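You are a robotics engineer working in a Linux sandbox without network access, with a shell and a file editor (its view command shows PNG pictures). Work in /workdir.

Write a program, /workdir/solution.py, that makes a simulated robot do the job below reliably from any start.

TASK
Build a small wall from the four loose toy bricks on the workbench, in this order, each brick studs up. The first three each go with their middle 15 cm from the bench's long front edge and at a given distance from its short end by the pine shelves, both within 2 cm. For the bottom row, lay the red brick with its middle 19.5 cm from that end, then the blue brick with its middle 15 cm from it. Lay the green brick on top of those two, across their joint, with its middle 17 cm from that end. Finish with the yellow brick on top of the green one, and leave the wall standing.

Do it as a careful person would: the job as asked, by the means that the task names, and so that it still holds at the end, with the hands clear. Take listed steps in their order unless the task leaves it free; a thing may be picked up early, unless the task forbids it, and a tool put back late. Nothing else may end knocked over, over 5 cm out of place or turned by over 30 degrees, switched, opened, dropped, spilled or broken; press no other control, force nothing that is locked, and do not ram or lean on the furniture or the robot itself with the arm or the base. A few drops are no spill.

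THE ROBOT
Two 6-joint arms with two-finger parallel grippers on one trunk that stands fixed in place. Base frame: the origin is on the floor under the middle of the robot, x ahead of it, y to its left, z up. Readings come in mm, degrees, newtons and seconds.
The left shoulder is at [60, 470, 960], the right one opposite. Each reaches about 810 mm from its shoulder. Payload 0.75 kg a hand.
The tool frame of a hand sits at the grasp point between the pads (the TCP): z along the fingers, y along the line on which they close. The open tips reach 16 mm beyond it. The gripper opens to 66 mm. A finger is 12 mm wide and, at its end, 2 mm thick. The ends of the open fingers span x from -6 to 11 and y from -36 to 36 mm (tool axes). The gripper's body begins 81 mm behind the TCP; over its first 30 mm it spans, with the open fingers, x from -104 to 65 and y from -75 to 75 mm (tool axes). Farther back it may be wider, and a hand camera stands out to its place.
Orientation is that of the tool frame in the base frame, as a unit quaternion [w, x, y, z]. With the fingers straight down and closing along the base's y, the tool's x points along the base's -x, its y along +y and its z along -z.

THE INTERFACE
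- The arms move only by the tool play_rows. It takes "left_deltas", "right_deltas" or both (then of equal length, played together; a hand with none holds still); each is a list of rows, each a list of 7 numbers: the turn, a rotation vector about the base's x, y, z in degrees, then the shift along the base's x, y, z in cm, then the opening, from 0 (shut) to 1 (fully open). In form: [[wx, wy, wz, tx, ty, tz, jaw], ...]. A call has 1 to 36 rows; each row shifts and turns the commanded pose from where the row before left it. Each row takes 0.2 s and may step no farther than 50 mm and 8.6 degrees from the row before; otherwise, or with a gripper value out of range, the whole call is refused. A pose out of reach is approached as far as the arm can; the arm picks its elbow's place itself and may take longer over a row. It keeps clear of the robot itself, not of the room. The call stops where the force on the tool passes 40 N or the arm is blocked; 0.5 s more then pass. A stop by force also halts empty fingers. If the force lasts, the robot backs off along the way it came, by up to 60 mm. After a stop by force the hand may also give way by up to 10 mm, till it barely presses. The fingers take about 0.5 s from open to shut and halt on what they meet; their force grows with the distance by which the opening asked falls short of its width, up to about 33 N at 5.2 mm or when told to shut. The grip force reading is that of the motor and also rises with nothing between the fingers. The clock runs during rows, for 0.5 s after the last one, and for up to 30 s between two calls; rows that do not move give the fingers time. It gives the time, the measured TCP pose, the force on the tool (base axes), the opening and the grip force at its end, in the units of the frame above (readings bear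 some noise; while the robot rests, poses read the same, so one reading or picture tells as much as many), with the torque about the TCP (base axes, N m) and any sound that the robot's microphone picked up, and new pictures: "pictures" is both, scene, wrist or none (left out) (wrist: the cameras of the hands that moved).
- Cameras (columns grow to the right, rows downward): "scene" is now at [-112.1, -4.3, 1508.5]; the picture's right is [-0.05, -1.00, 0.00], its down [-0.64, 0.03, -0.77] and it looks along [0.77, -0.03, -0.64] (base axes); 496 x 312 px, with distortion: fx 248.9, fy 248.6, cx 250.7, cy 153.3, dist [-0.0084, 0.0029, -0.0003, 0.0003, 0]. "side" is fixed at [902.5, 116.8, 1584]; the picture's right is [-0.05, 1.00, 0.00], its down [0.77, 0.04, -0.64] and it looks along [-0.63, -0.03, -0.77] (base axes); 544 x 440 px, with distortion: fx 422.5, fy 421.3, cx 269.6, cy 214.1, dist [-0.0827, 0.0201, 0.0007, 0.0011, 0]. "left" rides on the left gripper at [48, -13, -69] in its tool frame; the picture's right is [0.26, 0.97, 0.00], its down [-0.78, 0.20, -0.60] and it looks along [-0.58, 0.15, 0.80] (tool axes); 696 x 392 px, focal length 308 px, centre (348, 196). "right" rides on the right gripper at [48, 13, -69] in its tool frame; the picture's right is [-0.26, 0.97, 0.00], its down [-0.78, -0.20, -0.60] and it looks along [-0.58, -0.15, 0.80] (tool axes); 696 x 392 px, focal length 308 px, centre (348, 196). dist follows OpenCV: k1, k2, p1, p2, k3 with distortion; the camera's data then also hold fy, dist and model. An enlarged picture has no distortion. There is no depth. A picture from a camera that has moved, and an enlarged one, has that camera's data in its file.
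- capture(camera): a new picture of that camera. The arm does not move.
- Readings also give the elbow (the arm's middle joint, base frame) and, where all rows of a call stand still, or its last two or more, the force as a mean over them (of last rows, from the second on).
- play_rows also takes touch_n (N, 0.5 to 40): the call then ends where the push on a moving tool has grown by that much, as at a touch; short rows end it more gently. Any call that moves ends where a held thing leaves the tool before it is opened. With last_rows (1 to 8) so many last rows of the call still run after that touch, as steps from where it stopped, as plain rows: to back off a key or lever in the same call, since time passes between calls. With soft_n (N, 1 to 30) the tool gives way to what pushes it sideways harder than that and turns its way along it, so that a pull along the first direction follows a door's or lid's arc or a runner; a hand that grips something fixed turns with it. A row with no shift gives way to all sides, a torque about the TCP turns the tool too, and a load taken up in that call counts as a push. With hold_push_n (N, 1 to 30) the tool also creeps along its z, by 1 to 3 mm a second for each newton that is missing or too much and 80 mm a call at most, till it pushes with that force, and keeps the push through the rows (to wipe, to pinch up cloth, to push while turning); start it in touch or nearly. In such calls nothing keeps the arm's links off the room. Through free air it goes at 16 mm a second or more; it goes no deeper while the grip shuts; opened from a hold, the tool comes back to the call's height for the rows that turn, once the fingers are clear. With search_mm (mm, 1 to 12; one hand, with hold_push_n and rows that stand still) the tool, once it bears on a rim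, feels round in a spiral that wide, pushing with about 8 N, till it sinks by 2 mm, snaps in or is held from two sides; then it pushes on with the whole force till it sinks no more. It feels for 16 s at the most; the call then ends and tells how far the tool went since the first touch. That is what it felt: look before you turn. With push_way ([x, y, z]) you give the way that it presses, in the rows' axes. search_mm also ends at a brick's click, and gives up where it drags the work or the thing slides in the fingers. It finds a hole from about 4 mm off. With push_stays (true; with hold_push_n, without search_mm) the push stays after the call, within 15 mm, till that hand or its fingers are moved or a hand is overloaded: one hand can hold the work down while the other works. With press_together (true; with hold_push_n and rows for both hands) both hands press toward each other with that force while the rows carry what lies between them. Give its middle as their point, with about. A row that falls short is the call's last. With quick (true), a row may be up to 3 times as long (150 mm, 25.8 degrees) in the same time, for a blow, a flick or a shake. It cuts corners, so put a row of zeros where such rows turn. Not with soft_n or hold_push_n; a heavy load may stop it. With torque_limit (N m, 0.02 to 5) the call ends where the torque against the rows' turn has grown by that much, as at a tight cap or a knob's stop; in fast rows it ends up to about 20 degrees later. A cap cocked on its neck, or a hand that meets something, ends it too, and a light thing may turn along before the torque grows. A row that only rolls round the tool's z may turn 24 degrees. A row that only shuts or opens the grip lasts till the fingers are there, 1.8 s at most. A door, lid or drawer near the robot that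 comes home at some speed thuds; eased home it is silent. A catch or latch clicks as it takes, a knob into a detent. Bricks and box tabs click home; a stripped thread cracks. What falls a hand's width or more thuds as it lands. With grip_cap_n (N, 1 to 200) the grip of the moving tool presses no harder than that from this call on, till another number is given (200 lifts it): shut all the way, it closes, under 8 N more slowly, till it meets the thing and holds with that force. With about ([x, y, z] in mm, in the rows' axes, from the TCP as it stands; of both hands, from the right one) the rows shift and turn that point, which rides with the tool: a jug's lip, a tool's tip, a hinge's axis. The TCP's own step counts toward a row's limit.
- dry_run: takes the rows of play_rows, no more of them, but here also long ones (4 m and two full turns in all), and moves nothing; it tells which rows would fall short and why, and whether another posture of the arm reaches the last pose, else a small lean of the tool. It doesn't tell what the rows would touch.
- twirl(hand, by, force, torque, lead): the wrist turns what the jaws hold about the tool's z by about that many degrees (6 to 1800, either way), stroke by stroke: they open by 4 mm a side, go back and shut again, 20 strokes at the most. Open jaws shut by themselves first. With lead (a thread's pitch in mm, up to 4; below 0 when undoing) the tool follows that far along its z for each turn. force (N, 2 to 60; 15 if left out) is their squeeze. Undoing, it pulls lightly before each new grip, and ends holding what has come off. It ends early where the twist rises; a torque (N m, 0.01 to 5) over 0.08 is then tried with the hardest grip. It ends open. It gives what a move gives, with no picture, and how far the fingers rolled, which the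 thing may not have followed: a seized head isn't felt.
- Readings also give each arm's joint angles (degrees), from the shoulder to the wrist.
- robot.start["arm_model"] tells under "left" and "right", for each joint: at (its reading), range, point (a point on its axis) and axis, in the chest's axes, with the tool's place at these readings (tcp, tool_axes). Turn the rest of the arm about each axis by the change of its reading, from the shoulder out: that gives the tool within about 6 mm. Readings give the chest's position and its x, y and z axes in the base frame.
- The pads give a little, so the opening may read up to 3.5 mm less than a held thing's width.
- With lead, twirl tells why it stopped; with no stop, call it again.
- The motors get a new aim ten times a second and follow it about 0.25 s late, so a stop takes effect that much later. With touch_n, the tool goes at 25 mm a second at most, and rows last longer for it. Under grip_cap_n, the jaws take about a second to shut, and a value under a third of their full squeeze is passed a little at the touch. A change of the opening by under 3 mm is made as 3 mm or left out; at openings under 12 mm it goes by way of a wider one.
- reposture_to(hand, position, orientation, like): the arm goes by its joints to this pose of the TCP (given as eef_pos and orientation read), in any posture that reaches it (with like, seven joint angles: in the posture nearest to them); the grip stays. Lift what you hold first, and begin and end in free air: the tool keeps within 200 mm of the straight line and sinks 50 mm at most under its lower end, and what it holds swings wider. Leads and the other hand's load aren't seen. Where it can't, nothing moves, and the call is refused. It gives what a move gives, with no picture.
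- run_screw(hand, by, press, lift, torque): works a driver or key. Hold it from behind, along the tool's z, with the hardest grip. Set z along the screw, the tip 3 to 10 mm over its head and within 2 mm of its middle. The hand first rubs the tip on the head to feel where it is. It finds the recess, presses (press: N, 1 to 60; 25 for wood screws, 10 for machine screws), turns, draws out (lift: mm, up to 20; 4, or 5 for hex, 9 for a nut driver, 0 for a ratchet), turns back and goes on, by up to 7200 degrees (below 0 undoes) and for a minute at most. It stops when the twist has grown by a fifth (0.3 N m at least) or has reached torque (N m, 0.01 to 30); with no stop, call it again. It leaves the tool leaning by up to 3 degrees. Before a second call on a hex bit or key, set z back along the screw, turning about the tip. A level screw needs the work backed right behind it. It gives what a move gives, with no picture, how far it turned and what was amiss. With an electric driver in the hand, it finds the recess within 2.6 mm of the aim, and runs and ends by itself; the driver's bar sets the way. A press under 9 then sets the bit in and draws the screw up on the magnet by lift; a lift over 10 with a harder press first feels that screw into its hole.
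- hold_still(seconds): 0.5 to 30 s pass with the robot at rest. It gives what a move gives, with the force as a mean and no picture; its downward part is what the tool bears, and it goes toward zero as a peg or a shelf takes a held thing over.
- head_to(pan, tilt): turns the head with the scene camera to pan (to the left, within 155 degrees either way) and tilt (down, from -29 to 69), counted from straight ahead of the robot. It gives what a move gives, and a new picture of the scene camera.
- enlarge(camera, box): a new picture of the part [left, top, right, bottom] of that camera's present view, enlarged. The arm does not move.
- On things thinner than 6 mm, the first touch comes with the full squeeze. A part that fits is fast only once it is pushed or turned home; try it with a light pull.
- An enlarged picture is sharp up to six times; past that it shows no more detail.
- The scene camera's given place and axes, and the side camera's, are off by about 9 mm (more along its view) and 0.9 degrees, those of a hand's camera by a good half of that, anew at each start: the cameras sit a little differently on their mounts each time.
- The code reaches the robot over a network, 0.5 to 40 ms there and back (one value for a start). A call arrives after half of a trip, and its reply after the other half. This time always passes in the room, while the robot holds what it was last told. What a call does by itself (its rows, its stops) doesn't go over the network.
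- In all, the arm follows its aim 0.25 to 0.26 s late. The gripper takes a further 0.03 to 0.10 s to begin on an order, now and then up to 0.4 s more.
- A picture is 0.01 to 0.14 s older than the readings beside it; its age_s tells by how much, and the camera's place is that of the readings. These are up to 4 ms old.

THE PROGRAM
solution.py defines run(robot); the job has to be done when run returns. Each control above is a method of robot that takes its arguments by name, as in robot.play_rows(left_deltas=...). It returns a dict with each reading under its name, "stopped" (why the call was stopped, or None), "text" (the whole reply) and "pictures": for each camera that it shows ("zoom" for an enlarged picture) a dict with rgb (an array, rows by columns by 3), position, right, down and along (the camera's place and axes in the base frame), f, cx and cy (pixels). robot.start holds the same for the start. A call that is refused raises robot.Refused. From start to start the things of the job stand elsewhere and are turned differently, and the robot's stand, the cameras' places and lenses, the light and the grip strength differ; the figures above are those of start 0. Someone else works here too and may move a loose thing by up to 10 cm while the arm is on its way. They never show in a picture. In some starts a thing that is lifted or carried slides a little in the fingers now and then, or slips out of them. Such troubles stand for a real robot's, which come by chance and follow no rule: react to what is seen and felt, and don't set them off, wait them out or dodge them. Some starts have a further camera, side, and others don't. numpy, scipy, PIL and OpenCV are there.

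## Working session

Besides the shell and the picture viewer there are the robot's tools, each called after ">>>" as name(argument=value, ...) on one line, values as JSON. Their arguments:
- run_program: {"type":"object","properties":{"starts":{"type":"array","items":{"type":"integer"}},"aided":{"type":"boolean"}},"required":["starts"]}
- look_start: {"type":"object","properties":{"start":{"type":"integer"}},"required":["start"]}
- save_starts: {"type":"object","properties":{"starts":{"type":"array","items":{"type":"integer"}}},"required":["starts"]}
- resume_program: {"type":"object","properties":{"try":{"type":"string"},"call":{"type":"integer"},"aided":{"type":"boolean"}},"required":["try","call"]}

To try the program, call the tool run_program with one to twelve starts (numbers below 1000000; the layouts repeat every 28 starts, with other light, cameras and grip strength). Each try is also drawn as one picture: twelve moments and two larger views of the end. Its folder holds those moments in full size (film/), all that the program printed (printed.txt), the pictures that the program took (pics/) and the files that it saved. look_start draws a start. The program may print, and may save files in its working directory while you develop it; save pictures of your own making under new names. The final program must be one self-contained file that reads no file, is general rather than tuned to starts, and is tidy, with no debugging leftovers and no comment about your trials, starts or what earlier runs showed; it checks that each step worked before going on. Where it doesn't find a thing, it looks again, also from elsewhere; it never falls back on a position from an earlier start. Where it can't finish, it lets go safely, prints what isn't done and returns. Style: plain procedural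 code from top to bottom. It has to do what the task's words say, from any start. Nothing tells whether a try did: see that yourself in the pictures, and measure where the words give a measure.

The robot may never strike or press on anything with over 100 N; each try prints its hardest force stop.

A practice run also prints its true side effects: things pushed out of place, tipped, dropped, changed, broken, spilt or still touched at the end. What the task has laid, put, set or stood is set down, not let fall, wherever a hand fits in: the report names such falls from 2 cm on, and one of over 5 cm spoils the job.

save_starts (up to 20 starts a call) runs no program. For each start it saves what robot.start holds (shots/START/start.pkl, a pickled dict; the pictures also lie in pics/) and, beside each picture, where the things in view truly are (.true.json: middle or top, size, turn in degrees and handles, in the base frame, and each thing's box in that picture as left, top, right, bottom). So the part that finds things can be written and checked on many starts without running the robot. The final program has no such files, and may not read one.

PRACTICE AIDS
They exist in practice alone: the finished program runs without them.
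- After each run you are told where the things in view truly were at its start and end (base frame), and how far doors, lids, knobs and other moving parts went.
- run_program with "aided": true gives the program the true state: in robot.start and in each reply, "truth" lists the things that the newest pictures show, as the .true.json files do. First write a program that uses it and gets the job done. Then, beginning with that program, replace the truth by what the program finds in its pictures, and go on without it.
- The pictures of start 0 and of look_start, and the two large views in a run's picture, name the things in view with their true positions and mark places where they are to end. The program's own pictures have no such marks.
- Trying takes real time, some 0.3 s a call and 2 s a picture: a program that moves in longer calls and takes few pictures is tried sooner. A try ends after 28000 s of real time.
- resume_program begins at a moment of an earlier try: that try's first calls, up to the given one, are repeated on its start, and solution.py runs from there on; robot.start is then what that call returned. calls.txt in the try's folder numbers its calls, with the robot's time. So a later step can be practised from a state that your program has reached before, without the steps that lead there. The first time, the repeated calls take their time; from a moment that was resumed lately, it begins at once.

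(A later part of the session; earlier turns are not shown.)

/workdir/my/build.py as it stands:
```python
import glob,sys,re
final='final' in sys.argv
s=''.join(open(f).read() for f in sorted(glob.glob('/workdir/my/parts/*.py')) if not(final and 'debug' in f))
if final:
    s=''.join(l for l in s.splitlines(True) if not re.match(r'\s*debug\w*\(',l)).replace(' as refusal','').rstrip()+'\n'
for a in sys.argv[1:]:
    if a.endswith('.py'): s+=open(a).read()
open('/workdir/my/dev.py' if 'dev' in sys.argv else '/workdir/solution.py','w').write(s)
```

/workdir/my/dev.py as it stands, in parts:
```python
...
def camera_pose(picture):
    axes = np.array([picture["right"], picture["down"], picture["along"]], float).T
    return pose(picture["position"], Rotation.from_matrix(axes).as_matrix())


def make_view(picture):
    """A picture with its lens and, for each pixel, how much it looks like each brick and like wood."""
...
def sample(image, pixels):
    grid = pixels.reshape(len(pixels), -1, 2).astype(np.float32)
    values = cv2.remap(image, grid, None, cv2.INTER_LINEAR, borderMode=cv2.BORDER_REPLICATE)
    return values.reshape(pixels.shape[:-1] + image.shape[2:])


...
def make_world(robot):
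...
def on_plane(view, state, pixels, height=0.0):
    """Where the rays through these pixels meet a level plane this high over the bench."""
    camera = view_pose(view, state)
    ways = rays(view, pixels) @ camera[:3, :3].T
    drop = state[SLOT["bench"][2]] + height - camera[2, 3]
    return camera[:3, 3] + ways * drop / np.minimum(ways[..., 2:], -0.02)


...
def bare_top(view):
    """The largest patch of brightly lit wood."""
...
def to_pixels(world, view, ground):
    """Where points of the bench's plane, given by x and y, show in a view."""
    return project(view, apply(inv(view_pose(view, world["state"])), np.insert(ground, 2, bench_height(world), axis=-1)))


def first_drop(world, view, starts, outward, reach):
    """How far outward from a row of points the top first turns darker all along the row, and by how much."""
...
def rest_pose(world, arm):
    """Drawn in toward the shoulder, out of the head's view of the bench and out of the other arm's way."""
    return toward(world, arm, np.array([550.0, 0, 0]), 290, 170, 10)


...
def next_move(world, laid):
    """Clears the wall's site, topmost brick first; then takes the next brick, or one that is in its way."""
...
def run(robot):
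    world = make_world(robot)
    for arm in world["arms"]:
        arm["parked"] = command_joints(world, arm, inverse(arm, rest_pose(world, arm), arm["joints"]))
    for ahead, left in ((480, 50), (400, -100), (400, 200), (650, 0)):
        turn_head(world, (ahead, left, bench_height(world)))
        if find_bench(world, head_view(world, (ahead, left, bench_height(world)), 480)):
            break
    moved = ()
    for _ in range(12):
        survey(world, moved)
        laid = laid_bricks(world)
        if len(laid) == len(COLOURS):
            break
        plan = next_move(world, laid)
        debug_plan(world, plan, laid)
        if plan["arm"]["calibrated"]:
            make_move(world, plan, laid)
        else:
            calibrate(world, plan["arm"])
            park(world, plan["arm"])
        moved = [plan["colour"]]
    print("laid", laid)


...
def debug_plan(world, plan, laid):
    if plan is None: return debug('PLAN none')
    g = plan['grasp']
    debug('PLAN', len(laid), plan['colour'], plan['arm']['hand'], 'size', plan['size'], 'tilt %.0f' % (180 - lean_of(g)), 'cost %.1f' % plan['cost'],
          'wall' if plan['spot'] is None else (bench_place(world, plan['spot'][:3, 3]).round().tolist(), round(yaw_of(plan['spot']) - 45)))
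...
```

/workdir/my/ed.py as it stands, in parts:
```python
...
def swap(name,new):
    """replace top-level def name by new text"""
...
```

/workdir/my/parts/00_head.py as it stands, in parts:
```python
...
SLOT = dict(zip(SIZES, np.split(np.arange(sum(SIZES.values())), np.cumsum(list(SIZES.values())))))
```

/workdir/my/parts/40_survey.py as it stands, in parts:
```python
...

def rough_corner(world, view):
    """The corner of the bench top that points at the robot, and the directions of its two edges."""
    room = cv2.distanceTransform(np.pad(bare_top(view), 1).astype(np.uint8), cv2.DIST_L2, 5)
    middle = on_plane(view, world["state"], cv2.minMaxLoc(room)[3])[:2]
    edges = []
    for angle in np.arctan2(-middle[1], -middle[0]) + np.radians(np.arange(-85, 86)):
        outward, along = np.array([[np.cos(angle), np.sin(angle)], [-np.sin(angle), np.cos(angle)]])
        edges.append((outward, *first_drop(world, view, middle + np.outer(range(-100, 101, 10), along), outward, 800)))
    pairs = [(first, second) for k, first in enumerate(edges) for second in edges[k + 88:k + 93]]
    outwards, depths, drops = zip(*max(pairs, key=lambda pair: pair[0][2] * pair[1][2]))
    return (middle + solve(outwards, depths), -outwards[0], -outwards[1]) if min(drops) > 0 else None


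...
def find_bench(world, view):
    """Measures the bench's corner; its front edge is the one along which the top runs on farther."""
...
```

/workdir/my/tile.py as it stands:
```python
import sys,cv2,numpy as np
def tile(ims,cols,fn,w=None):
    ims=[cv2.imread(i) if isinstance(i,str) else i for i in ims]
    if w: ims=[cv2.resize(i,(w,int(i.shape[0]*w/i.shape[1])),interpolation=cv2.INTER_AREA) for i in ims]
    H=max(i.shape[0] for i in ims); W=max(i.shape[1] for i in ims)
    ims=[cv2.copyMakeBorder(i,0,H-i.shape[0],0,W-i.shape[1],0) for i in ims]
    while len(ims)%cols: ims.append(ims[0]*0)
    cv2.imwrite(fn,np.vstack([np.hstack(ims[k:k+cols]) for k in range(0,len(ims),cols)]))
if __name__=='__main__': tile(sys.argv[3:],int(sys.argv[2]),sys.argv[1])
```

```bash
cd /workdir && cat > my/rp.py <<'E'
# replay helpers: load a run's pictures
exec(open('/workdir/my/dev.py').read()); import sys,json,glob,os; sys.path.insert(0,'/workdir/my'); from lay import layout; from tile import tile
LEVEL=0
_d=debug
def debug(*a,level=0):
    if level<=LEVEL: _d(*a)
def pic(f):
    p=json.load(open(f[:-4]+'.json')); p['rgb']=cv2.imread(f)[:,:,::-1]; return p
class R0: start=pickle.load(open('/workdir/shots/0/start.pkl','rb'))
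def first_world(d):
    w=make_world(R0); w['scene']=pic(sorted(glob.glob(d+'/pics/*_scene.png'))[1])
    p=pic(sorted(glob.glob(d+'/pics/*_zoom.png'))[0]); return w,dict(make_view(p),arm=None,read=camera_pose(p))
E
cat > my/o2.py <<'E'
exec(open('my/rp.py').read())
w,v=first_world('runs/007_start5')
room = cv2.distanceTransform(np.pad(bare_top(v), 1).astype(np.uint8), cv2.DIST_L2, 5)
middle = on_plane(v, w["state"], cv2.minMaxLoc(room)[3])[:2]; print(middle)
for a in range(128,140):
    angle=np.radians(a); outward, along = np.array([[np.cos(angle), np.sin(angle)], [-np.sin(angle), np.cos(angle)]])
    print(a,np.round(first_drop(w, v, middle + np.outer(range(-100, 101, 10), along), outward, 800),2).tolist())
angle=np.radians(134); outward, along = np.array([[np.cos(angle), np.sin(angle)], [-np.sin(angle), np.cos(angle)]])
px=to_pixels(w,v,(middle + np.outer(range(-100, 101, 10), along))[:,None]+np.arange(100,200,2)[:,None]*outward)
print(np.median(sample(v['rgb'],px),0).T.round().astype(int))
cv2.imwrite('my/t1.png',cv2.resize(v['rgb'][:,:,::-1],None,fx=1.5,fy=1.5))
E
rm -f my/t1.png; python3 my/o2.py
```

```text
[795.7 294. ]
128 [155.0, 0.09]
129 [218.29, 0.14]
130 [221.81, 0.25]
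131 [221.48, 0.28]
132 [222.14, 0.48]
133 [178.61, 0.09]
134 [178.2, 0.13]
135 [167.03, 0.07]
136 [180.07, 0.13]
137 [181.49, 0.12]
138 [182.79, 0.08]
139 [170.18, 0.08]
[[214 210 210 210 209 207 202 186 170 132  63  63  63  61  62  62  60  61  61  59  59  60  61  62  61  61  62  63  63  62  61  62  62  63  63  64  64  69  83  69  43  39  40  41  47  47  55  58  83
  115]
 [180 177 177 177 175 171 170 161 147 111  58  59  59  59  58  57  57  56  57  56  56  57  58  59  58  58  59  59  60  59  59  60  60  61  61  62  62  68  80  66  42  40  40  40  49  46  54  57  81
  101]
 [138 134 135 133 132 129 127 126 121  91  56  59  58  57  57  57  56  54  54  54  54  55  56  57  57  58  58  58  59  58  58  59  59  60  59  59  60  66  79  66  42  39  46  48  54  55  55  59  79
   91]][ WARN:0@0.235] global loadsave.cpp:1063 imwrite_ Unsupported depth image for selected encoder is fallbacked to CV_8U.
```

View /workdir/my/t1.png

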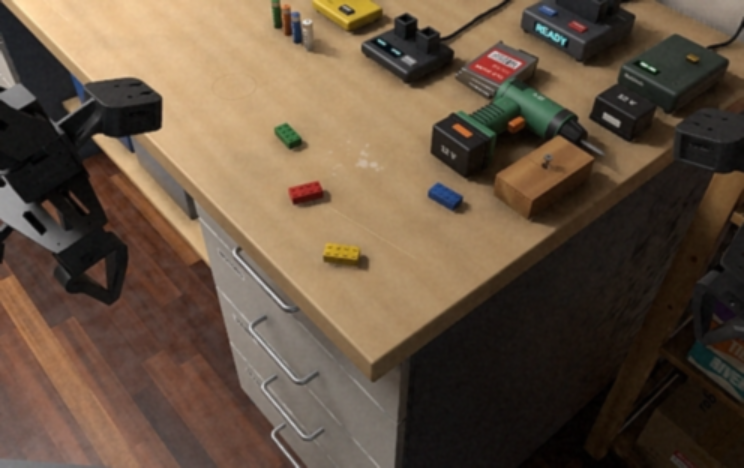

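```bash
cd /workdir && ls runs/007_start5 runs/007_start5/film | grep -v -E '^[vw][0-9]' | tr '\n' ' '; cat > /tmp/e.py <<'E'
import sys; sys.path.insert(0,'/workdir/my'); from ed import *
swap('rough_corner','''
def corner_from(world, view, middle):
    """From a point on the top: the corner that points at the robot and the directions of its two edges."""
    edges = []
    for angle in np.arctan2(-middle[1], -middle[0]) + np.radians(np.arange(-85, 86)):
        outward, along = np.array([[np.cos(angle), np.sin(angle)], [-np.sin(angle), np.cos(angle)]])
        edges.append((outward, *first_drop(world, view, middle + np.outer(range(-100, 101, 10), along), outward, 800)))
    pairs = [(first, second) for k, first in enumerate(edges) for second in edges[k + 88:k + 93]]
    outwards, depths, drops = zip(*max(pairs, key=lambda pair: pair[0][2] * pair[1][2]))
    return (middle + solve(outwards, depths), -outwards[0], -outwards[1]) if min(drops) > 0 else None


def rough_corner(world, view):
    """Seeks the corner from the middle of the bare top, then from points near it until two searches agree."""
    room = cv2.distanceTransform(np.pad(bare_top(view), 1).astype(np.uint8), cv2.DIST_L2, 5)
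    found = corner_from(world, view, on_plane(view, world["state"], cv2.minMaxLoc(room)[3])[:2])
    for inset in (170, 140, 190, 120):
        if found is None:
            break
        corner, along, inward = found
        found = corner_from(world, view, corner + inset * (along + inward))
        if found and norm(found[0] - corner) < 12:
            return found
    return None
''')
sub("290, 170, 10)","250, 160, 0)")
sub('''    for _ in range(12):
        survey''','''    for _ in range(20):
        survey''')
sub('''        plan = next_move(world, laid)
        debug_plan(world, plan, laid)
''','''        plan = next_move(world, laid) if len(world["bricks"]) == 4 else None
        debug_plan(world, plan, laid)
        if plan is None:
            break
''')
E
python3 /tmp/e.py; python3 my/build.py dev; python3 my/build.py; cat > my/o2.py <<'E'
exec(open('my/rp.py').read())
w,v=first_world('runs/007_start5'); print(find_bench(w,v),w['state'][SLOT['bench']])
E
python3 my/o2.py; python3 my/o1.py 0 | grep True
```

```text
runs/007_start5: calls.txt dbg.txt film film.png pics printed.txt solution.py  runs/007_start5/film: 00_0s.png 01_20s.png 02_31s.png 03_47s.png 04_67s.png 05_80s.png 06_98s.png 07_114s.png 08_138s.png 09_168s.png 10_188s.png 11_217s.png extents 600.2618521851906 2052.5488696445414
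True [297.7  33.7 850.4  43.7]
True [268.7  56.6]
True [304.1  21.2]
True [304.1  21.2]
True [268.7  56.6]
True [339.4 -14.1]
```

>>> run_program(starts=[0,1,8,10,16,22])

```text
start 0: the program ran to its end; ended at 237 s after 199 calls; force stops 0; side effects: none; picture: runs/008_start0/film.png
truly, at the start (base frame, mm): building block middle [652.0, 140.0, 867.0], turned 139.0 degrees; building block middle [508.0, -1.0, 867.0], turned 44.0 degrees; building block middle [414.0, 66.0, 867.0], turned 137.0 degrees; building block middle [311.0, 88.0, 867.0], turned -16.0 degrees; wood screw middle [548.0, -131.0, 898.0], slid to 0.0 (shut 0.0, open 15.0); batten with a screw middle [548.0, -131.0, 877.0], turned -135.0 degrees; orange-banded battery pack middle [589.0, -23.0, 885.0], turned -135.0 degrees; cordless driver chuck middle [624.0, -175.0, 885.0], turned to 0.0 degrees (shut 0.0, open 360.0); cordless driver trigger middle [640.0, -100.0, 885.0], slid to -0.0 (shut 0.0, open 8.0); cordless driver middle [638.0, -94.0, 885.0], turned -135.0 degrees
truly, at the end (base frame, mm): building block middle [517.0, 93.0, 867.0], turned -135.0 degrees; bare front strip of the workbench top [1096.0, 714.0, 860.0], turned -135.0 degrees; building block middle [479.0, 57.0, 867.0], turned 45.0 degrees; building block middle [500.0, 74.0, 881.0], turned -135.0 degrees; building block middle [499.0, 73.0, 895.0], turned 45.0 degrees; wood screw middle [548.0, -131.0, 898.0], slid to 0.0 (shut 0.0, open 15.0); batten with a screw middle [548.0, -131.0, 877.0], turned -135.0 degrees; cordless driver chuck middle [624.0, -175.0, 885.0], turned to 0.0 degrees (shut 0.0, open 360.0); building block middle [538.0, -603.0, 1091.0], turned -125.0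 degrees; building block middle [545.0, -536.0, 811.0], turned -136.0 degrees; building block middle [469.0, -608.0, 811.0], turned -142.0 degrees; building block middle [611.0, -526.0, 1091.0], turned -145.0 degrees
truly, parts that move: wood screw slides from 0 (shut) to 15 (open) mm: 0 at the start, 0 to 0 on the way, 0 at the end; cordless driver chuck turns from 0 (shut) to 360 (open) degrees: 0 at the start, 0 to 0 on the way, 0 at the end; cordless driver trigger slides from 0 (shut) to 8 (open) mm: -0 at the start, -0 to -0 on the way, -0 at the end; battery charger drain key slides from 0 (shut) to 3 (open) mm: -0 at the start, -0 to -0 on the way, -0 at the end; bench drawer marked drivers slides from 0 (shut) to 464 (open) mm: 0 at the start, 0 to 0 on the way, 0 at the end
laid ['red', 'blue', 'green', 'yellow']

start 1: the program ran to its end; ended at 321 s after 258 calls; force stops 0; side effects: none; picture: runs/008_start1/film.png
truly, at the start (base frame, mm): building block middle [485.0, 187.0, 867.0], turned 16.0 degrees; bare front strip of the workbench top [1131.0, 679.0, 860.0], turned -135.0 degrees; building block middle [386.0, 44.0, 867.0], turned 118.0 degrees; building block middle [531.0, 141.0, 867.0], turned -82.0 degrees; building block middle [481.0, 98.0, 867.0], turned 174.0 degrees; wood screw middle [583.0, -166.0, 898.0], slid to 0.0 (shut 0.0, open 15.0); batten with a screw middle [583.0, -166.0, 877.0], turned -135.0 degrees; orange-banded battery pack middle [624.0, -58.0, 885.0], turned -135.0 degrees; cordless driver chuck middle [659.0, -211.0, 885.0], turned to 0.0 degrees (shut 0.0, open 360.0); cordless driver trigger middle [675.0, -135.0, 885.0], slid to -0.0 (shut 0.0, open 8.0); cordless driver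 middle [674.0, -129.0, 885.0], turned -135.0 degrees
truly, at the end (base frame, mm): building block middle [549.0, 58.0, 867.0], turned 44.0 degrees; bare front strip of the workbench top [1131.0, 679.0, 860.0], turned -135.0 degrees; building block middle [515.0, 20.0, 867.0], turned 45.0 degrees; building block middle [534.0, 37.0, 881.0], turned -135.0 degrees; building block middle [534.0, 38.0, 895.0], turned -135.0 degrees; wood screw middle [583.0, -166.0, 898.0], slid to 0.0 (shut 0.0, open 15.0); batten with a screw middle [583.0, -166.0, 877.0], turned -135.0 degrees; cordless driver chuck middle [659.0, -211.0, 885.0], turned to 0.0 degrees (shut 0.0, open 360.0)
truly, parts that move: wood screw slides from 0 (shut) to 15 (open) mm: 0 at the start, 0 to 0 on the way, 0 at the end; cordless driver chuck turns from 0 (shut) to 360 (open) degrees: 0 at the start, 0 to 0 on the way, 0 at the end; cordless driver trigger slides from 0 (shut) to 8 (open) mm: -0 at the start, -0 to -0 on the way, -0 at the end; bench drawer marked drivers slides from 0 (shut) to 464 (open) mm: 0 at the start, 0 to 0 on the way, 0 at the end; battery charger drain key slides from 0 (shut) to 3 (open) mm: -0 at the start, -0 to -0 on the way, -0 at the end; battery tester test key slides from 0 (shut) to 3 (open) mm: -0 at the start, -0 to -0 on the way, -0 at the end
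laid ['red', 'blue', 'green', 'yellow']

start 8: the program ran to its end; ended at 644 s after 515 calls; force stops 0; side effects: none; picture: runs/008_start8/film.png
truly, at the start (base frame, mm): building block middle [670.0, 139.0, 867.0], turned -58.0 degrees; bare front strip of the workbench top [1096.0, 714.0, 860.0], turned -135.0 degrees; building block middle [462.0, -71.0, 867.0], turned -94.0 degrees; building block middle [415.0, 136.0, 867.0], turned 130.0 degrees; building block middle [455.0, 153.0, 867.0], turned 151.0 degrees; wood screw middle [548.0, -131.0, 898.0], slid to 0.0 (shut 0.0, open 15.0); batten with a screw middle [548.0, -131.0, 877.0], turned -135.0 degrees; orange-banded battery pack middle [589.0, -23.0, 885.0], turned -135.0 degrees; cordless driver chuck middle [624.0, -175.0, 885.0], turned to 0.0 degrees (shut 0.0, open 360.0); cordless driver trigger middle [640.0, -100.0, 885.0], slid to -0.0 (shut 0.0, open 8.0); cordless driver middle [638.0, -94.0, 885.0], turned -135.0 degrees
truly, at the end (base frame, mm): building block middle [518.0, 99.0, 867.0], turned -136.0 degrees; bare front strip of the workbench top [1096.0, 714.0, 860.0], turned -135.0 degrees; building block middle [483.0, 64.0, 867.0], turned 45.0 degrees; building block middle [500.0, 81.0, 881.0], turned 45.0 degrees; building block middle [501.0, 80.0, 895.0], turned -136.0 degrees; wood screw middle [548.0, -131.0, 898.0], slid to 0.0 (shut 0.0, open 15.0); batten with a screw middle [548.0, -131.0, 877.0], turned -135.0 degrees; building block middle [538.0, -603.0, 1091.0], turned -125.0 degrees; cordless driver chuck middle [624.0, -175.0, 885.0], turned to 0.0 degrees (shut 0.0, open 360.0); building block middle [611.0, -526.0,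 1091.0], turned -145.0 degrees; building block middle [469.0, -608.0, 811.0], turned -142.0 degrees
truly, parts that move: wood screw slides from 0 (shut) to 15 (open) mm: 0 at the start, 0 to 0 on the way, 0 at the end; cordless driver chuck turns from 0 (shut) to 360 (open) degrees: 0 at the start, 0 to 0 on the way, 0 at the end; cordless driver trigger slides from 0 (shut) to 8 (open) mm: -0 at the start, -0 to -0 on the way, -0 at the end; bench drawer marked drivers slides from 0 (shut) to 464 (open) mm: 0 at the start, 0 to 0 on the way, 0 at the end; battery charger drain key slides from 0 (shut) to 3 (open) mm: -0 at the start, -0 to -0 on the way, -0 at the end; battery tester test key slides from 0 (shut) to 3 (open) mm: -0 at the start, -0 to -0 on the way, -0 at the end
laid ['red', 'blue', 'green', 'yellow']

start 10: the program ran to its end; ended at 349 s after 213 calls; force stops 0; side effects: none; picture: runs/008_start10/film.png
truly, at the start (base frame, mm): building block middle [537.0, -22.0, 867.0], turned 178.0 degrees; bare front strip of the workbench top [1167.0, 643.0, 860.0], turned -135.0 degrees; building block middle [590.0, -64.0, 867.0], turned -75.0 degrees; building block middle [481.0, 112.0, 867.0], turned -37.0 degrees; building block middle [511.0, 48.0, 867.0], turned -42.0 degrees; wood screw middle [619.0, -202.0, 898.0], slid to 0.0 (shut 0.0, open 15.0); batten with a screw middle [619.0, -202.0, 877.0], turned -135.0 degrees; orange-banded battery pack middle [659.0, -94.0, 885.0], turned -135.0 degrees; cordless driver trigger middle [711.0, -170.0, 885.0], slid to -0.0 (shut 0.0, open 8.0); cordless driver chuck middle [695.0, -246.0, 885.0], turned to 0.0 degrees (shut 0.0, open 360.0); cordless driver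 middle [709.0, -164.0, 885.0], turned -135.0 degrees
truly, at the end (base frame, mm): building block middle [581.0, 22.0, 867.0], turned -134.0 degrees; bare front strip of the workbench top [1167.0, 643.0, 860.0], turned -135.0 degrees; building block middle [442.0, 0.0, 867.0], turned -75.0 degrees; building block middle [481.0, 112.0, 867.0], turned -37.0 degrees; building block middle [511.0, 48.0, 867.0], turned -42.0 degrees; wood screw middle [619.0, -202.0, 898.0], slid to 0.0 (shut 0.0, open 15.0); batten with a screw middle [619.0, -202.0, 877.0], turned -135.0 degrees
truly, parts that move: wood screw slides from 0 (shut) to 15 (open) mm: 0 at the start, 0 to 0 on the way, 0 at the end; cordless driver trigger slides from 0 (shut) to 8 (open) mm: -0 at the start, -0 to -0 on the way, -0 at the end; cordless driver chuck turns from 0 (shut) to 360 (open) degrees: 0 at the start, 0 to 0 on the way, 0 at the end; bench drawer marked drivers slides from 0 (shut) to 464 (open) mm: 0 at the start, 0 to 0 on the way, 0 at the end; battery charger drain key slides from 0 (shut) to 3 (open) mm: -0 at the start, -0 to -0 on the way, -0 at the end
laid ['red']

start 16: the program ran to its end; ended at 223 s after 181 calls; force stops 0; side effects: none; picture: runs/008_start16/film.png
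truly, at the start (base frame, mm): building block middle [614.0, 156.0, 867.0], turned 104.0 degrees; bare front strip of the workbench top [1167.0, 643.0, 860.0], turned -135.0 degrees; building block middle [566.0, -115.0, 867.0], turned 150.0 degrees; building block middle [684.0, 135.0, 867.0], turned -89.0 degrees; building block middle [460.0, -40.0, 867.0], turned -132.0 degrees; wood screw middle [619.0, -202.0, 898.0], slid to 0.0 (shut 0.0, open 15.0); batten with a screw middle [619.0, -202.0, 877.0], turned -135.0 degrees; orange-banded battery pack middle [659.0, -94.0, 885.0], turned -135.0 degrees; cordless driver trigger middle [711.0, -170.0, 885.0], slid to -0.0 (shut 0.0, open 8.0); cordless driver chuck middle [695.0, -246.0, 885.0], turned to 0.0 degrees (shut 0.0, open 360.0); cordless driver middle [709.0, -164.0, 885.0], turned -135.0 degrees
truly, at the end (base frame, mm): building block middle [577.0, 21.0, 867.0], turned 44.0 degrees; bare front strip of the workbench top [1167.0, 643.0, 860.0], turned -135.0 degrees; building block middle [545.0, -10.0, 867.0], turned -135.0 degrees; building block middle [562.0, 4.0, 881.0], turned -136.0 degrees; building block middle [561.0, 4.0, 895.0], turned -135.0 degrees; wood screw middle [619.0, -202.0, 898.0], slid to 0.0 (shut 0.0, open 15.0); batten with a screw middle [619.0, -202.0, 877.0], turned -135.0 degrees
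truly, parts that move: wood screw slides from 0 (shut) to 15 (open) mm: 0 at the start, 0 to 0 on the way, 0 at the end; cordless driver trigger slides from 0 (shut) to 8 (open) mm: -0 at the start, -0 to -0 on the way, -0 at the end; cordless driver chuck turns from 0 (shut) to 360 (open) degrees: 0 at the start, 0 to 0 on the way, 0 at the end; bench drawer marked drivers slides from 0 (shut) to 464 (open) mm: 0 at the start, 0 to 0 on the way, 0 at the end; battery charger drain key slides from 0 (shut) to 3 (open) mm: -0 at the start, -0 to -0 on the way, -0 at the end; battery tester test key slides from 0 (shut) to 3 (open) mm: -0 at the start, -0 to -0 on the way, -0 at the end
laid ['red', 'blue', 'green', 'yellow']

start 22: the program ran to its end; ended at 6 s after 9 calls; force stops 0; side effects: none; picture: runs/008_start22/film.png
truly, at the start (base frame, mm): building block middle [653.0, 0.0, 867.0], turned -146.0 degrees; bare front strip of the workbench top [1202.0, 679.0, 860.0], turned -135.0 degrees; building block middle [576.0, -49.0, 867.0], turned -137.0 degrees; building block middle [650.0, 196.0, 867.0], turned 17.0 degrees; building block middle [520.0, 48.0, 867.0], turned 72.0 degrees; wood screw middle [654.0, -166.0, 898.0], slid to 0.0 (shut 0.0, open 15.0); batten with a screw middle [654.0, -166.0, 877.0], turned -135.0 degrees; orange-banded battery pack middle [695.0, -58.0, 885.0], turned -135.0 degrees; cordless driver chuck middle [730.0, -211.0, 885.0], turned to 0.0 degrees (shut 0.0, open 360.0); cordless driver trigger middle [746.0, -135.0, 885.0], slid to -0.0 (shut 0.0, open 8.0)
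truly, at the end (base frame, mm): building block middle [653.0, 0.0, 867.0], turned -146.0 degrees; bare front strip of the workbench top [1202.0, 679.0, 860.0], turned -135.0 degrees; building block middle [576.0, -49.0, 867.0], turned -137.0 degrees; building block middle [650.0, 196.0, 867.0], turned 17.0 degrees; building block middle [520.0, 48.0, 867.0], turned 72.0 degrees; wood screw middle [654.0, -166.0, 898.0], slid to 0.0 (shut 0.0, open 15.0)
truly, parts that move: wood screw slides from 0 (shut) to 15 (open) mm: 0 at the start, 0 to 0 on the way, 0 at the end; cordless driver chuck turns from 0 (shut) to 360 (open) degrees: 0 at the start, 0 to 0 on the way, 0 at the end; cordless driver trigger slides from 0 (shut) to 8 (open) mm: -0 at the start, -0 to -0 on the way, -0 at the end
laid []
```

```bash
cd /workdir && cat > my/lg.sh <<'E'
#!/bin/bash
# short log: plans and troubles
for d in "$@"; do echo "== $d"; grep -E '^0|Error|File' $d/dbg.txt | grep -v -E 'survey|extents|gripped|mount|down at' | cut -c3-170 | sed -E 's/\.0( |,|\])/\1/g'; done
E
chmod +x my/lg.sh; my/lg.sh runs/008_start{1,8,10,22} | head -120; cat runs/008_start22/dbg.txt | cut -c1-200 | tail -4
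```

```text
== runs/008_start1
  0 PLAN 0 red left size 40 tilt 25 cost 0.2 wall
 20.4 PLAN 0 red left size 40 tilt 25 cost 0.1 wall
 27.5 MOVE FAILED
 32.3 PLAN 0 red left size 40 tilt 25 cost 0.1 wall
 68.1 PLAN 1 blue left size 40 tilt 25 cost 0.3 wall
105.8 PLAN 0 blue left size 40 tilt 25 cost 2.7 ([350, 70, 0], 1)
143.5 PLAN 0 red left size 40 tilt 25 cost 0.1 wall
181.3 PLAN 1 blue left size 40 tilt 25 cost 0 wall
199.4 MOVE FAILED
216.1 PLAN 1 blue left size 40 tilt 25 cost 0.1 wall
252 PLAN 2 green left size 40 tilt 25 cost 0.1 wall
284.2 PLAN 3 yellow left size 40 tilt 25 cost 0.2 wall
320.9 cpu 29
== runs/008_start8
  0 PLAN 0 red left size 20 tilt 45 cost 6.4 ([350, 120, 0], 60)
 18.5 PLAN 0 red left size 20 tilt 45 cost 5.9 ([350, 120, 0], 61)
 52.2 PLAN 0 red left size 40 tilt 20 cost 0 wall
 88.9 PLAN 1 blue right size 40 tilt 20 cost 3 ([50, 70, 0], 90)
106.3 PLAN 1 blue right size 40 tilt 25 cost 3 ([80, 70, 0], 120)
147.9 PLAN 1 blue left size 40 tilt 15 cost 0 wall
177.4 PLAN 0 blue left size 40 tilt 15 cost 2.5 ([290, 70, 0], -210)
211.8 PLAN 0 red left size 40 tilt 20 cost 0 wall
246.6 PLAN 1 blue left size 40 tilt 20 cost 0 wall
279.4 PLAN 0 blue left size 40 tilt 15 cost 2.5 ([290, 70, 0], -210)
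312.8 PLAN 0 red left size 40 tilt 20 cost 0 wall
345.1 PLAN 1 blue left size 40 tilt 20 cost 0 wall
380.8 PLAN 2 green left size 40 tilt 15 cost 0.2 wall
418.8 PLAN 3 yellow left size 40 tilt 15 cost 0.2 wall
455.3 PLAN 1 yellow left size 40 tilt 20 cost 3.1 ([320, 70, 0], 0)
492.2 PLAN 1 green left size 40 tilt 20 cost 5.3 ([410, 95, 0], 60)
533.9 PLAN 1 blue right size 20 tilt 40 cost 1.5 wall
566.9 PLAN 2 green left size 40 tilt 20 cost 0 wall
604.9 PLAN 3 yellow left size 40 tilt 20 cost 0 wall
643.8 cpu 57
== runs/008_start10
  0 PLAN 0 red right size 20 tilt 45 cost 3.4 wall
 21.2 PLAN 0 red right size 20 tilt 45 cost 3.3 wall
 60.6 PLAN 1 blue right size 40 tilt 35 cost 4.8 ([80, 70, 0], 60)
 98.6 PLAN 1 blue right size 20 tilt 35 cost 0.9 wall
108.1 MOVE FAILED
113.9 PLAN 1 blue right size 20 tilt 35 cost 0.9 wall
122.2 MOVE FAILED
127.8 PLAN 1 blue right size 20 tilt 35 cost 0.9 wall
136.9 MOVE FAILED
142.6 PLAN 1 blue right size 20 tilt 35 cost 0.9 wall
150.4 MOVE FAILED
155.8 PLAN 1 blue right size 20 tilt 35 cost 0.9 wall
164.8 MOVE FAILED
170.5 PLAN 1 blue right size 20 tilt 35 cost 0.9 wall
178.3 MOVE FAILED
184 PLAN 1 blue right size 20 tilt 35 cost 0.9 wall
191.8 MOVE FAILED
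197.3 PLAN 1 blue right size 20 tilt 35 cost 0.9 wall
208.8 MOVE FAILED
214.6 PLAN 1 blue right size 20 tilt 35 cost 0.9 wall
223.7 MOVE FAILED
229.2 PLAN 1 blue right size 20 tilt 35 cost 0.9 wall
237 MOVE FAILED
242.7 PLAN 1 blue right size 20 tilt 35 cost 0.9 wall
252 MOVE FAILED
257.6 PLAN 1 blue right size 20 tilt 35 cost 0.9 wall
270 MOVE FAILED
275.8 PLAN 1 blue right size 20 tilt 35 cost 0.9 wall
286.6 MOVE FAILED
292.3 PLAN 1 blue right size 20 tilt 35 cost 0.9 wall
300.1 MOVE FAILED
305.7 PLAN 1 blue right size 20 tilt 35 cost 0.9 wall
313.6 MOVE FAILED
319.3 PLAN 1 blue right size 20 tilt 35 cost 0.9 wall
327.3 MOVE FAILED
333 PLAN 1 blue right size 20 tilt 35 cost 0.9 wall
343.4 MOVE FAILED
349.2 cpu 28
== runs/008_start22
  0 PLAN none
  0 cpu 2
1   0.0    view 5
0   0.0 survey 5 bench [379.3  29.5 844.   44.6] r [183.2 217.1  -0. ] -11/0 b [ 92.3 197.4  -0. ] -2/0 g [321.7  76.3   0. ] -28/0 y [123.2  89.6   0. ] 27/0
0   0.0 PLAN none
0   0.0 cpu 2
```

```bash
cd /workdir && cat > my/win.sh <<'E'
#!/bin/bash
awk -v a=$2 -v b=$3 -v l=${4:-2} '$2>=a && $2<=b && $1<=l' runs/$1/dbg.txt | cut -c3-200 | sed -E "s/ +/ /g; s/'//g; s/bench, //"
E
chmod +x my/win.sh; my/win.sh 008_start1 21 33 1; echo; my/win.sh 008_start1 86 106 1| grep -v -E 'grip change'; echo;  my/win.sh 008_start1 192 217 1; echo; grep survey runs/008_start8/dbg.txt | sed -n '6,15p' | cut -c3-200 | sed -E 's/ +/ /g'; echo; my/win.sh 008_start10 99 108.2
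```

```text
 25.0 view 9
 27.5 settle [ 0.7 0.3 0.3 -0.1 0.1 0. ] [ 2.7 -0.4 5.9]
 27.5 view 10
 27.5 MOVE FAILED
 32.3 view 11
 32.3 view 12
 32.3 view 13
 32.3 survey 13 bench [298.7 25. 860.8 46.1] r [308. 69. 0.] -31/0 b [73.8 47.8 0. ] 73/0 g [245.7 81.6 -0. ] 53/0 y [179.5 76.5 0. ] -51/0
 32.3 PLAN 0 red left size 40.0 tilt 25 cost 0.1 wall

 86.4 view 30
 86.4 lay 14 [ 1.6 -1.9 4.9 -1.2 -0.6 -0.2]
 88.0 settle [-0.1 -0.1 3.3 -0.1 -0.3 -0.2] [ 11.9 -13. -3.2]
 89.0 settle [ 0.2 1. 0.5 0.1 -0.1 0.3] [ 18.7 -20.4 -1.2]
 89.0 view 31
 89.0 lay 14 [ 0. 1.2 0.7 0.2 -0.1 0.3]
 89.0 view 32
 89.0 lay 3 [ -0. 1.2 -10.2 0.3 -0.1 0.4]
 91.1 settle [ 0.2 -0.8 1.6 -0.2 0.1 -0.1] [-11.7 11.3 0.8]
 92.1 settle [ 1.2 -0.5 2.2 -0.1 -0.2 -0.1] [-13.3 11.8 -0.2]
 93.0 settle [-0. -0.6 0.9 -0. -0. -0.1] [-15.3 13.9 -1.7]
 93.0 view 33
 93.0 lay 3 [-0.1 -0.6 1.1 0.1 0. -0.1]
 94.5 down 1.5 behind -0.1 [ 3.9 -3.7 5.4]
 95.5 down 3.0 behind 1.4 [-5.4 4.9 2. ]
 96.4 down 4.5 behind 2.9 [-3.7 1.9 5.8]
 96.4 down at [ 0.3 -0.1 0.3 -0.3 0. -0. ]
100.2 view 34
105.8 view 35
105.8 view 36
105.8 view 37
105.8 view 38
105.8 survey 38 bench [295.9 27.8 860.4 45.6] r [211.5 155.4 -0. ] -2/0 b [151. 152.2 0. ] -0/0 g [245.6 81.2 -0.1] 53/0 y [179.7 76.3 0. ] -51/0
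105.8 PLAN 0 blue left size 40.0 tilt 25 cost 2.7 ([350.0, 70.0, 0.0], 1)

193.6 settle [-2. -0.5 -2.2 -0.1 0.5 0.2] [ 2.5 -0.8 5.2]
194.6 settle [ 1.2 -1. 1.6 -0.2 -0.5 0.1] [-10.3 5.6 1. ]
195.7 settle [ 0.1 0.6 1.2 -0.1 -0.1 0. ] [17.8 -6.4 -0.9]
195.7 view 64
195.7 pick 0 [ 0.1 0.3 1.2 -0.1 -0.1 0. ]
197.5 gripped 38.8
197.5 grip change [-0.5 -0.4 -0.2 -0.5 0. -0.3] width 38.8
197.5 view 65
199.4 view 66
199.4 MOVE FAILED
200.7 down 1.5 behind -0.6 [-6.7 1.8 2.8]
201.9 down 3.0 behind 0.5 [ 3.5 -1.1 5.7]
202.8 down 4.5 behind 0.6 [ 2.3 -0.9 5.1]
203.8 down 6.0 behind 2.0 [ 3.7 -1.7 6. ]
204.8 down 7.5 behind 0.5 [-0.6 0.2 4.3]
205.7 down 9.0 behind 1.9 [-15.4 5.3 0.3]
206.9 down 10.5 behind 3.1 [-1.2 1.4 5.5]
210.6 view 67
216.1 view 68
216.1 view 69
216.1 survey 69 bench [295.6 27.1 859.9 45.6] r [196.8 152.6 -0. ] -0/0 b [351.8 70.5 -0.1] -0/0 g [245.4 81.2 -0. ] 53/0 y [179.7 76.3 0. ] -51/0
216.1 PLAN 1 blue left size 40.0 tilt 25 cost 0.1 wall

147.9 survey 46 bench [271.7 65. 858.8 45.3] r [197.3 151. -0.1] -0/0 b [85.7 70.2 0. ] -60/0 g [159.7 51.9 0. ] 86/0 y [200. 68.7 0. ] -74/0
177.4 survey 59 bench [271.3 65.1 858.5 45.3] r [229.5 155.1 -0. ] -2/0 b [149. 151.4 0. ] -1/0 g [159.8 51.9 0. ] 86/0 y [200.1 68.7 0. ] -74/0
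211.8 survey 71 bench [271.3 65.1 858.6 45.3] r [229.8 155.5 -0. ] -2/0 b [289.4 71.1 -0. ] -30/0 g [159.8 51.9 -0. ] 86/0 y [200.1 68.8 0. ] -74/0
246.6 survey 83 bench [271.4 65.1 858.5 45.3] r [197.2 151.5 -0. ] -0/0 b [289.2 71.2 -0. ] -30/0 g [159.8 51.9 -0. ] 86/0 y [200.1 68.8 0. ] -74/0
279.4 survey 96 bench [271.5 65.1 858.3 45.3] r [228.1 155.8 -0. ] -1/0 b [148.7 151.8 -0. ] -1/0 g [159.9 51.9 -0. ] 86/0 y [200.2 68.8 0. ] -74/0
312.8 survey 107 bench [271.4 65.1 858. 45.3] r [228.5 156.2 -0. ] -1/0 b [289.9 71.2 -0. ] -30/0 g [159.9 51.9 -0. ] 86/0 y [200.2 68.8 0.1] -74/0
345.1 survey 119 bench [271.4 65.1 857.7 45.3] r [196.4 149.8 -0. ] 0/0 b [289.8 71.2 -0. ] -30/0 g [159.9 51.9 -0. ] 86/0 y [200.2 68.8 0.1] -74/0
380.8 survey 130 bench [271.3 65. 857.9 45.3] r [196.9 149.5 0.2] -0/0 b [149.2 151.7 -0. ] -0/0 g [159.9 51.9 -0. ] 86/0 y [200.3 68.9 0. ] -74/0
418.8 survey 143 bench [271.1 64.2 856.1 45.4] r [200.1 149.2 0.6] -0/0 b [147.3 151.3 0.2] -0/1 g [173.2 149.8 14. ] 1/0 y [200.5 69. -0.1] -74/0
455.3 survey 156 bench [271. 64. 857.9 45.3] r [201.4 149.8 0.3] -0/1 b [147.8 151.5 0.2] -0/1 g [173.8 150. 14. ] 1/1 y [174. 149.5 28. ] 1/0

104.8 fit green (0.91, 30)
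104.8 surprise [right, green] 3.1 [-1.2 0. -1. -1.6 -0.1 0.4]
104.8 fit red (0.98, 44)
104.8 surprise [right, red] 0.3 [ 0.7 -0.5 -0.3 -0. 0.1 -0.1]
104.8 fit yellow (0.76, 44)
104.8 surprise [right, yellow] 0.4 [ 0.5 -0.4 -0.2 -0. -0.2 0. ]
104.8 fit blue (0.7, 62)
104.8 surprise [right, blue] 0.9 [0.1 0.3 0.7 0.1 0.1 0.1]
104.8 view 32
107.2 settle [ 1.5 -0.7 -1.4 0.2 0.1 -0.2] [1.8 1.3 5.2]
108.1 settle [ 1.3 -0.1 1.5 0.4 -0.1 -0.3] [-4.9 -3.1 1.9]
108.1 fit green None
108.1 fit red None
108.1 fit yellow (0.75, 45)
108.1 surprise [right, yellow] 1.1 [-0.1 -0.8 -0.4 -0.3 -0.5 0.6]
108.1 fit blue None
108.1 view 33
108.1 MOVE FAILED
```

```bash
cd /workdir && rm -f my/t1.png; python3 my/tile.py my/t1.png 2 runs/008_start1/v033.jpg runs/008_start1/v034.jpg runs/008_start1/v066.jpg runs/008_start10/v033.jpg; awk '$2>93 && $2<101' runs/008_start1/calls.txt
```

```text
78 93.1 s capture
79 94.5 s play_rows
80 95.5 s play_rows
81 96.4 s play_rows
82 98.0 s play_rows
83 100.2 s play_rows
84 100.2 s capture
```

View /workdir/my/t1.png

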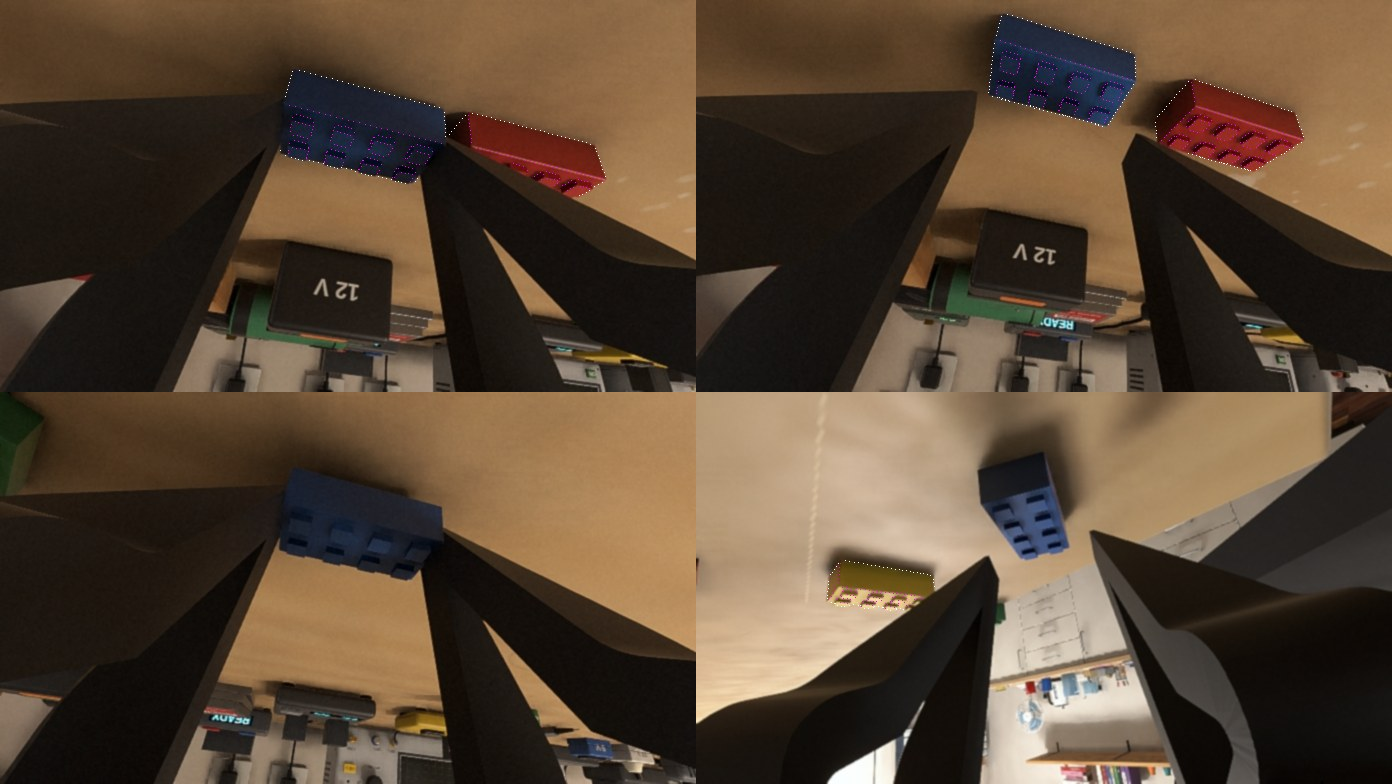

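```bash
cd /workdir && cp solution.py /tmp/sol_keep.py && cat > solution.py <<'E'
import numpy as np
def red(r):
    a=r['pictures']['left']['rgb'].astype(float)[:200]; m=(a[...,0]>2.2*a[...,1])&(a[...,0]>60); y,x=np.nonzero(m); return np.percentile(x,99).round(),np.percentile(y,1).round()
def run(robot):
    print('start',red(robot.capture(camera='left')))
    for w,n in ((36,2),(39.1,1),(42.2,1),(45.3,1)):
        r=robot.play_rows(left_deltas=[[0]*6+[w/66]]*n,pictures='wrist'); print(w,r['time'],r['left_gripper_width'],r['left_grip_force'],r['left_eef_pos'],red(r))
E
```

```text
(no output)
```

>>> resume_program(try="008_start1", call=81)

```text
start 1: the program ran to its end; ended at 101 s after 5 calls; force stops 0; side effects: none; picture: runs/009_start1/film.png
truly, at the start (base frame, mm): building block middle [485.0, 187.0, 867.0], turned 16.0 degrees; bare front strip of the workbench top [1131.0, 679.0, 860.0], turned -135.0 degrees; building block middle [386.0, 44.0, 867.0], turned 118.0 degrees; building block middle [531.0, 141.0, 867.0], turned -82.0 degrees; building block middle [481.0, 98.0, 867.0], turned 174.0 degrees; wood screw middle [583.0, -166.0, 898.0], slid to 0.0 (shut 0.0, open 15.0); batten with a screw middle [583.0, -166.0, 877.0], turned -135.0 degrees; orange-banded battery pack middle [624.0, -58.0, 885.0], turned -135.0 degrees; cordless driver chuck middle [659.0, -211.0, 885.0], turned to 0.0 degrees (shut 0.0, open 360.0); cordless driver trigger middle [675.0, -135.0, 885.0], slid to -0.0 (shut 0.0, open 8.0); cordless driver middle [674.0, -129.0, 885.0], turned -135.0 degrees
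truly, at the end (base frame, mm): building block middle [574.0, 75.0, 867.0], turned 38.0 degrees; bare front strip of the workbench top [1131.0, 679.0, 860.0], turned -135.0 degrees; building block middle [515.0, 25.0, 867.0], turned 45.0 degrees; building block middle [531.0, 141.0, 867.0], turned -82.0 degrees; building block middle [481.0, 98.0, 867.0], turned 174.0 degrees; orange-banded battery pack middle [624.0, -58.0, 885.0], turned -135.0 degrees; batten with a screw middle [583.0, -166.0, 877.0], turned -135.0 degrees; wood screw middle [583.0, -166.0, 898.0], slid to 0.0 (shut 0.0, open 15.0); cordless driver trigger middle [675.0, -135.0, 885.0], slid to -0.0 (shut 0.0, open 8.0); cordless driver middle [674.0, -129.0, 885.0], turned -135.0 degrees; bench drawer marked drivers middle [689.0, 18.0, 704.0], slid to 0.0 (shut 0.0, open 464.0); cordless driver chuck middle [659.0, -211.0, 885.0], turned to 0.0 degrees (shut 0.0, open 360.0); hard disk middle [816.0, -118.0, 884.0], turned 53.0 degrees; hard disk middle [818.0, -116.0, 874.0], turned 49.0 degrees; hard disk middle [820.0, -113.0, 865.0], turned 45.0 degrees; battery charger middle [856.0, 21.0, 886.0], turned -135.0 degrees
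truly, parts that move: wood screw slides from 0 (shut) to 15 (open) mm: 0 at the start, 0 to 0 on the way, 0 at the end; cordless driver chuck turns from 0 (shut) to 360 (open) degrees: 0 at the start, 0 to 0 on the way, 0 at the end; cordless driver trigger slides from 0 (shut) to 8 (open) mm: -0 at the start, -0 to -0 on the way, -0 at the end; bench drawer marked drivers slides from 0 (shut) to 464 (open) mm: 0 at the start, 0 to 0 on the way, 0 at the end; battery charger drain key slides from 0 (shut) to 3 (open) mm: -0 at the start, -0 to -0 on the way, -0 at the end
start (np.float64(603.0), np.float64(120.0))
36 97.5 39.2 10.5 [509.7, 21.9, 886.2] (np.float64(603.0), np.float64(120.0))
39.1 98.8 38.8 23.3 [509.8, 22.2, 886.1] (np.float64(602.0), np.float64(120.0))
42.2 99.7 42.0 0.1 [509.4, 22.0, 885.2] (np.float64(651.0), np.float64(159.0))
45.3 101.0 44.8 0.1 [509.5, 22.3, 883.7] (np.float64(650.0), np.float64(163.0))
```

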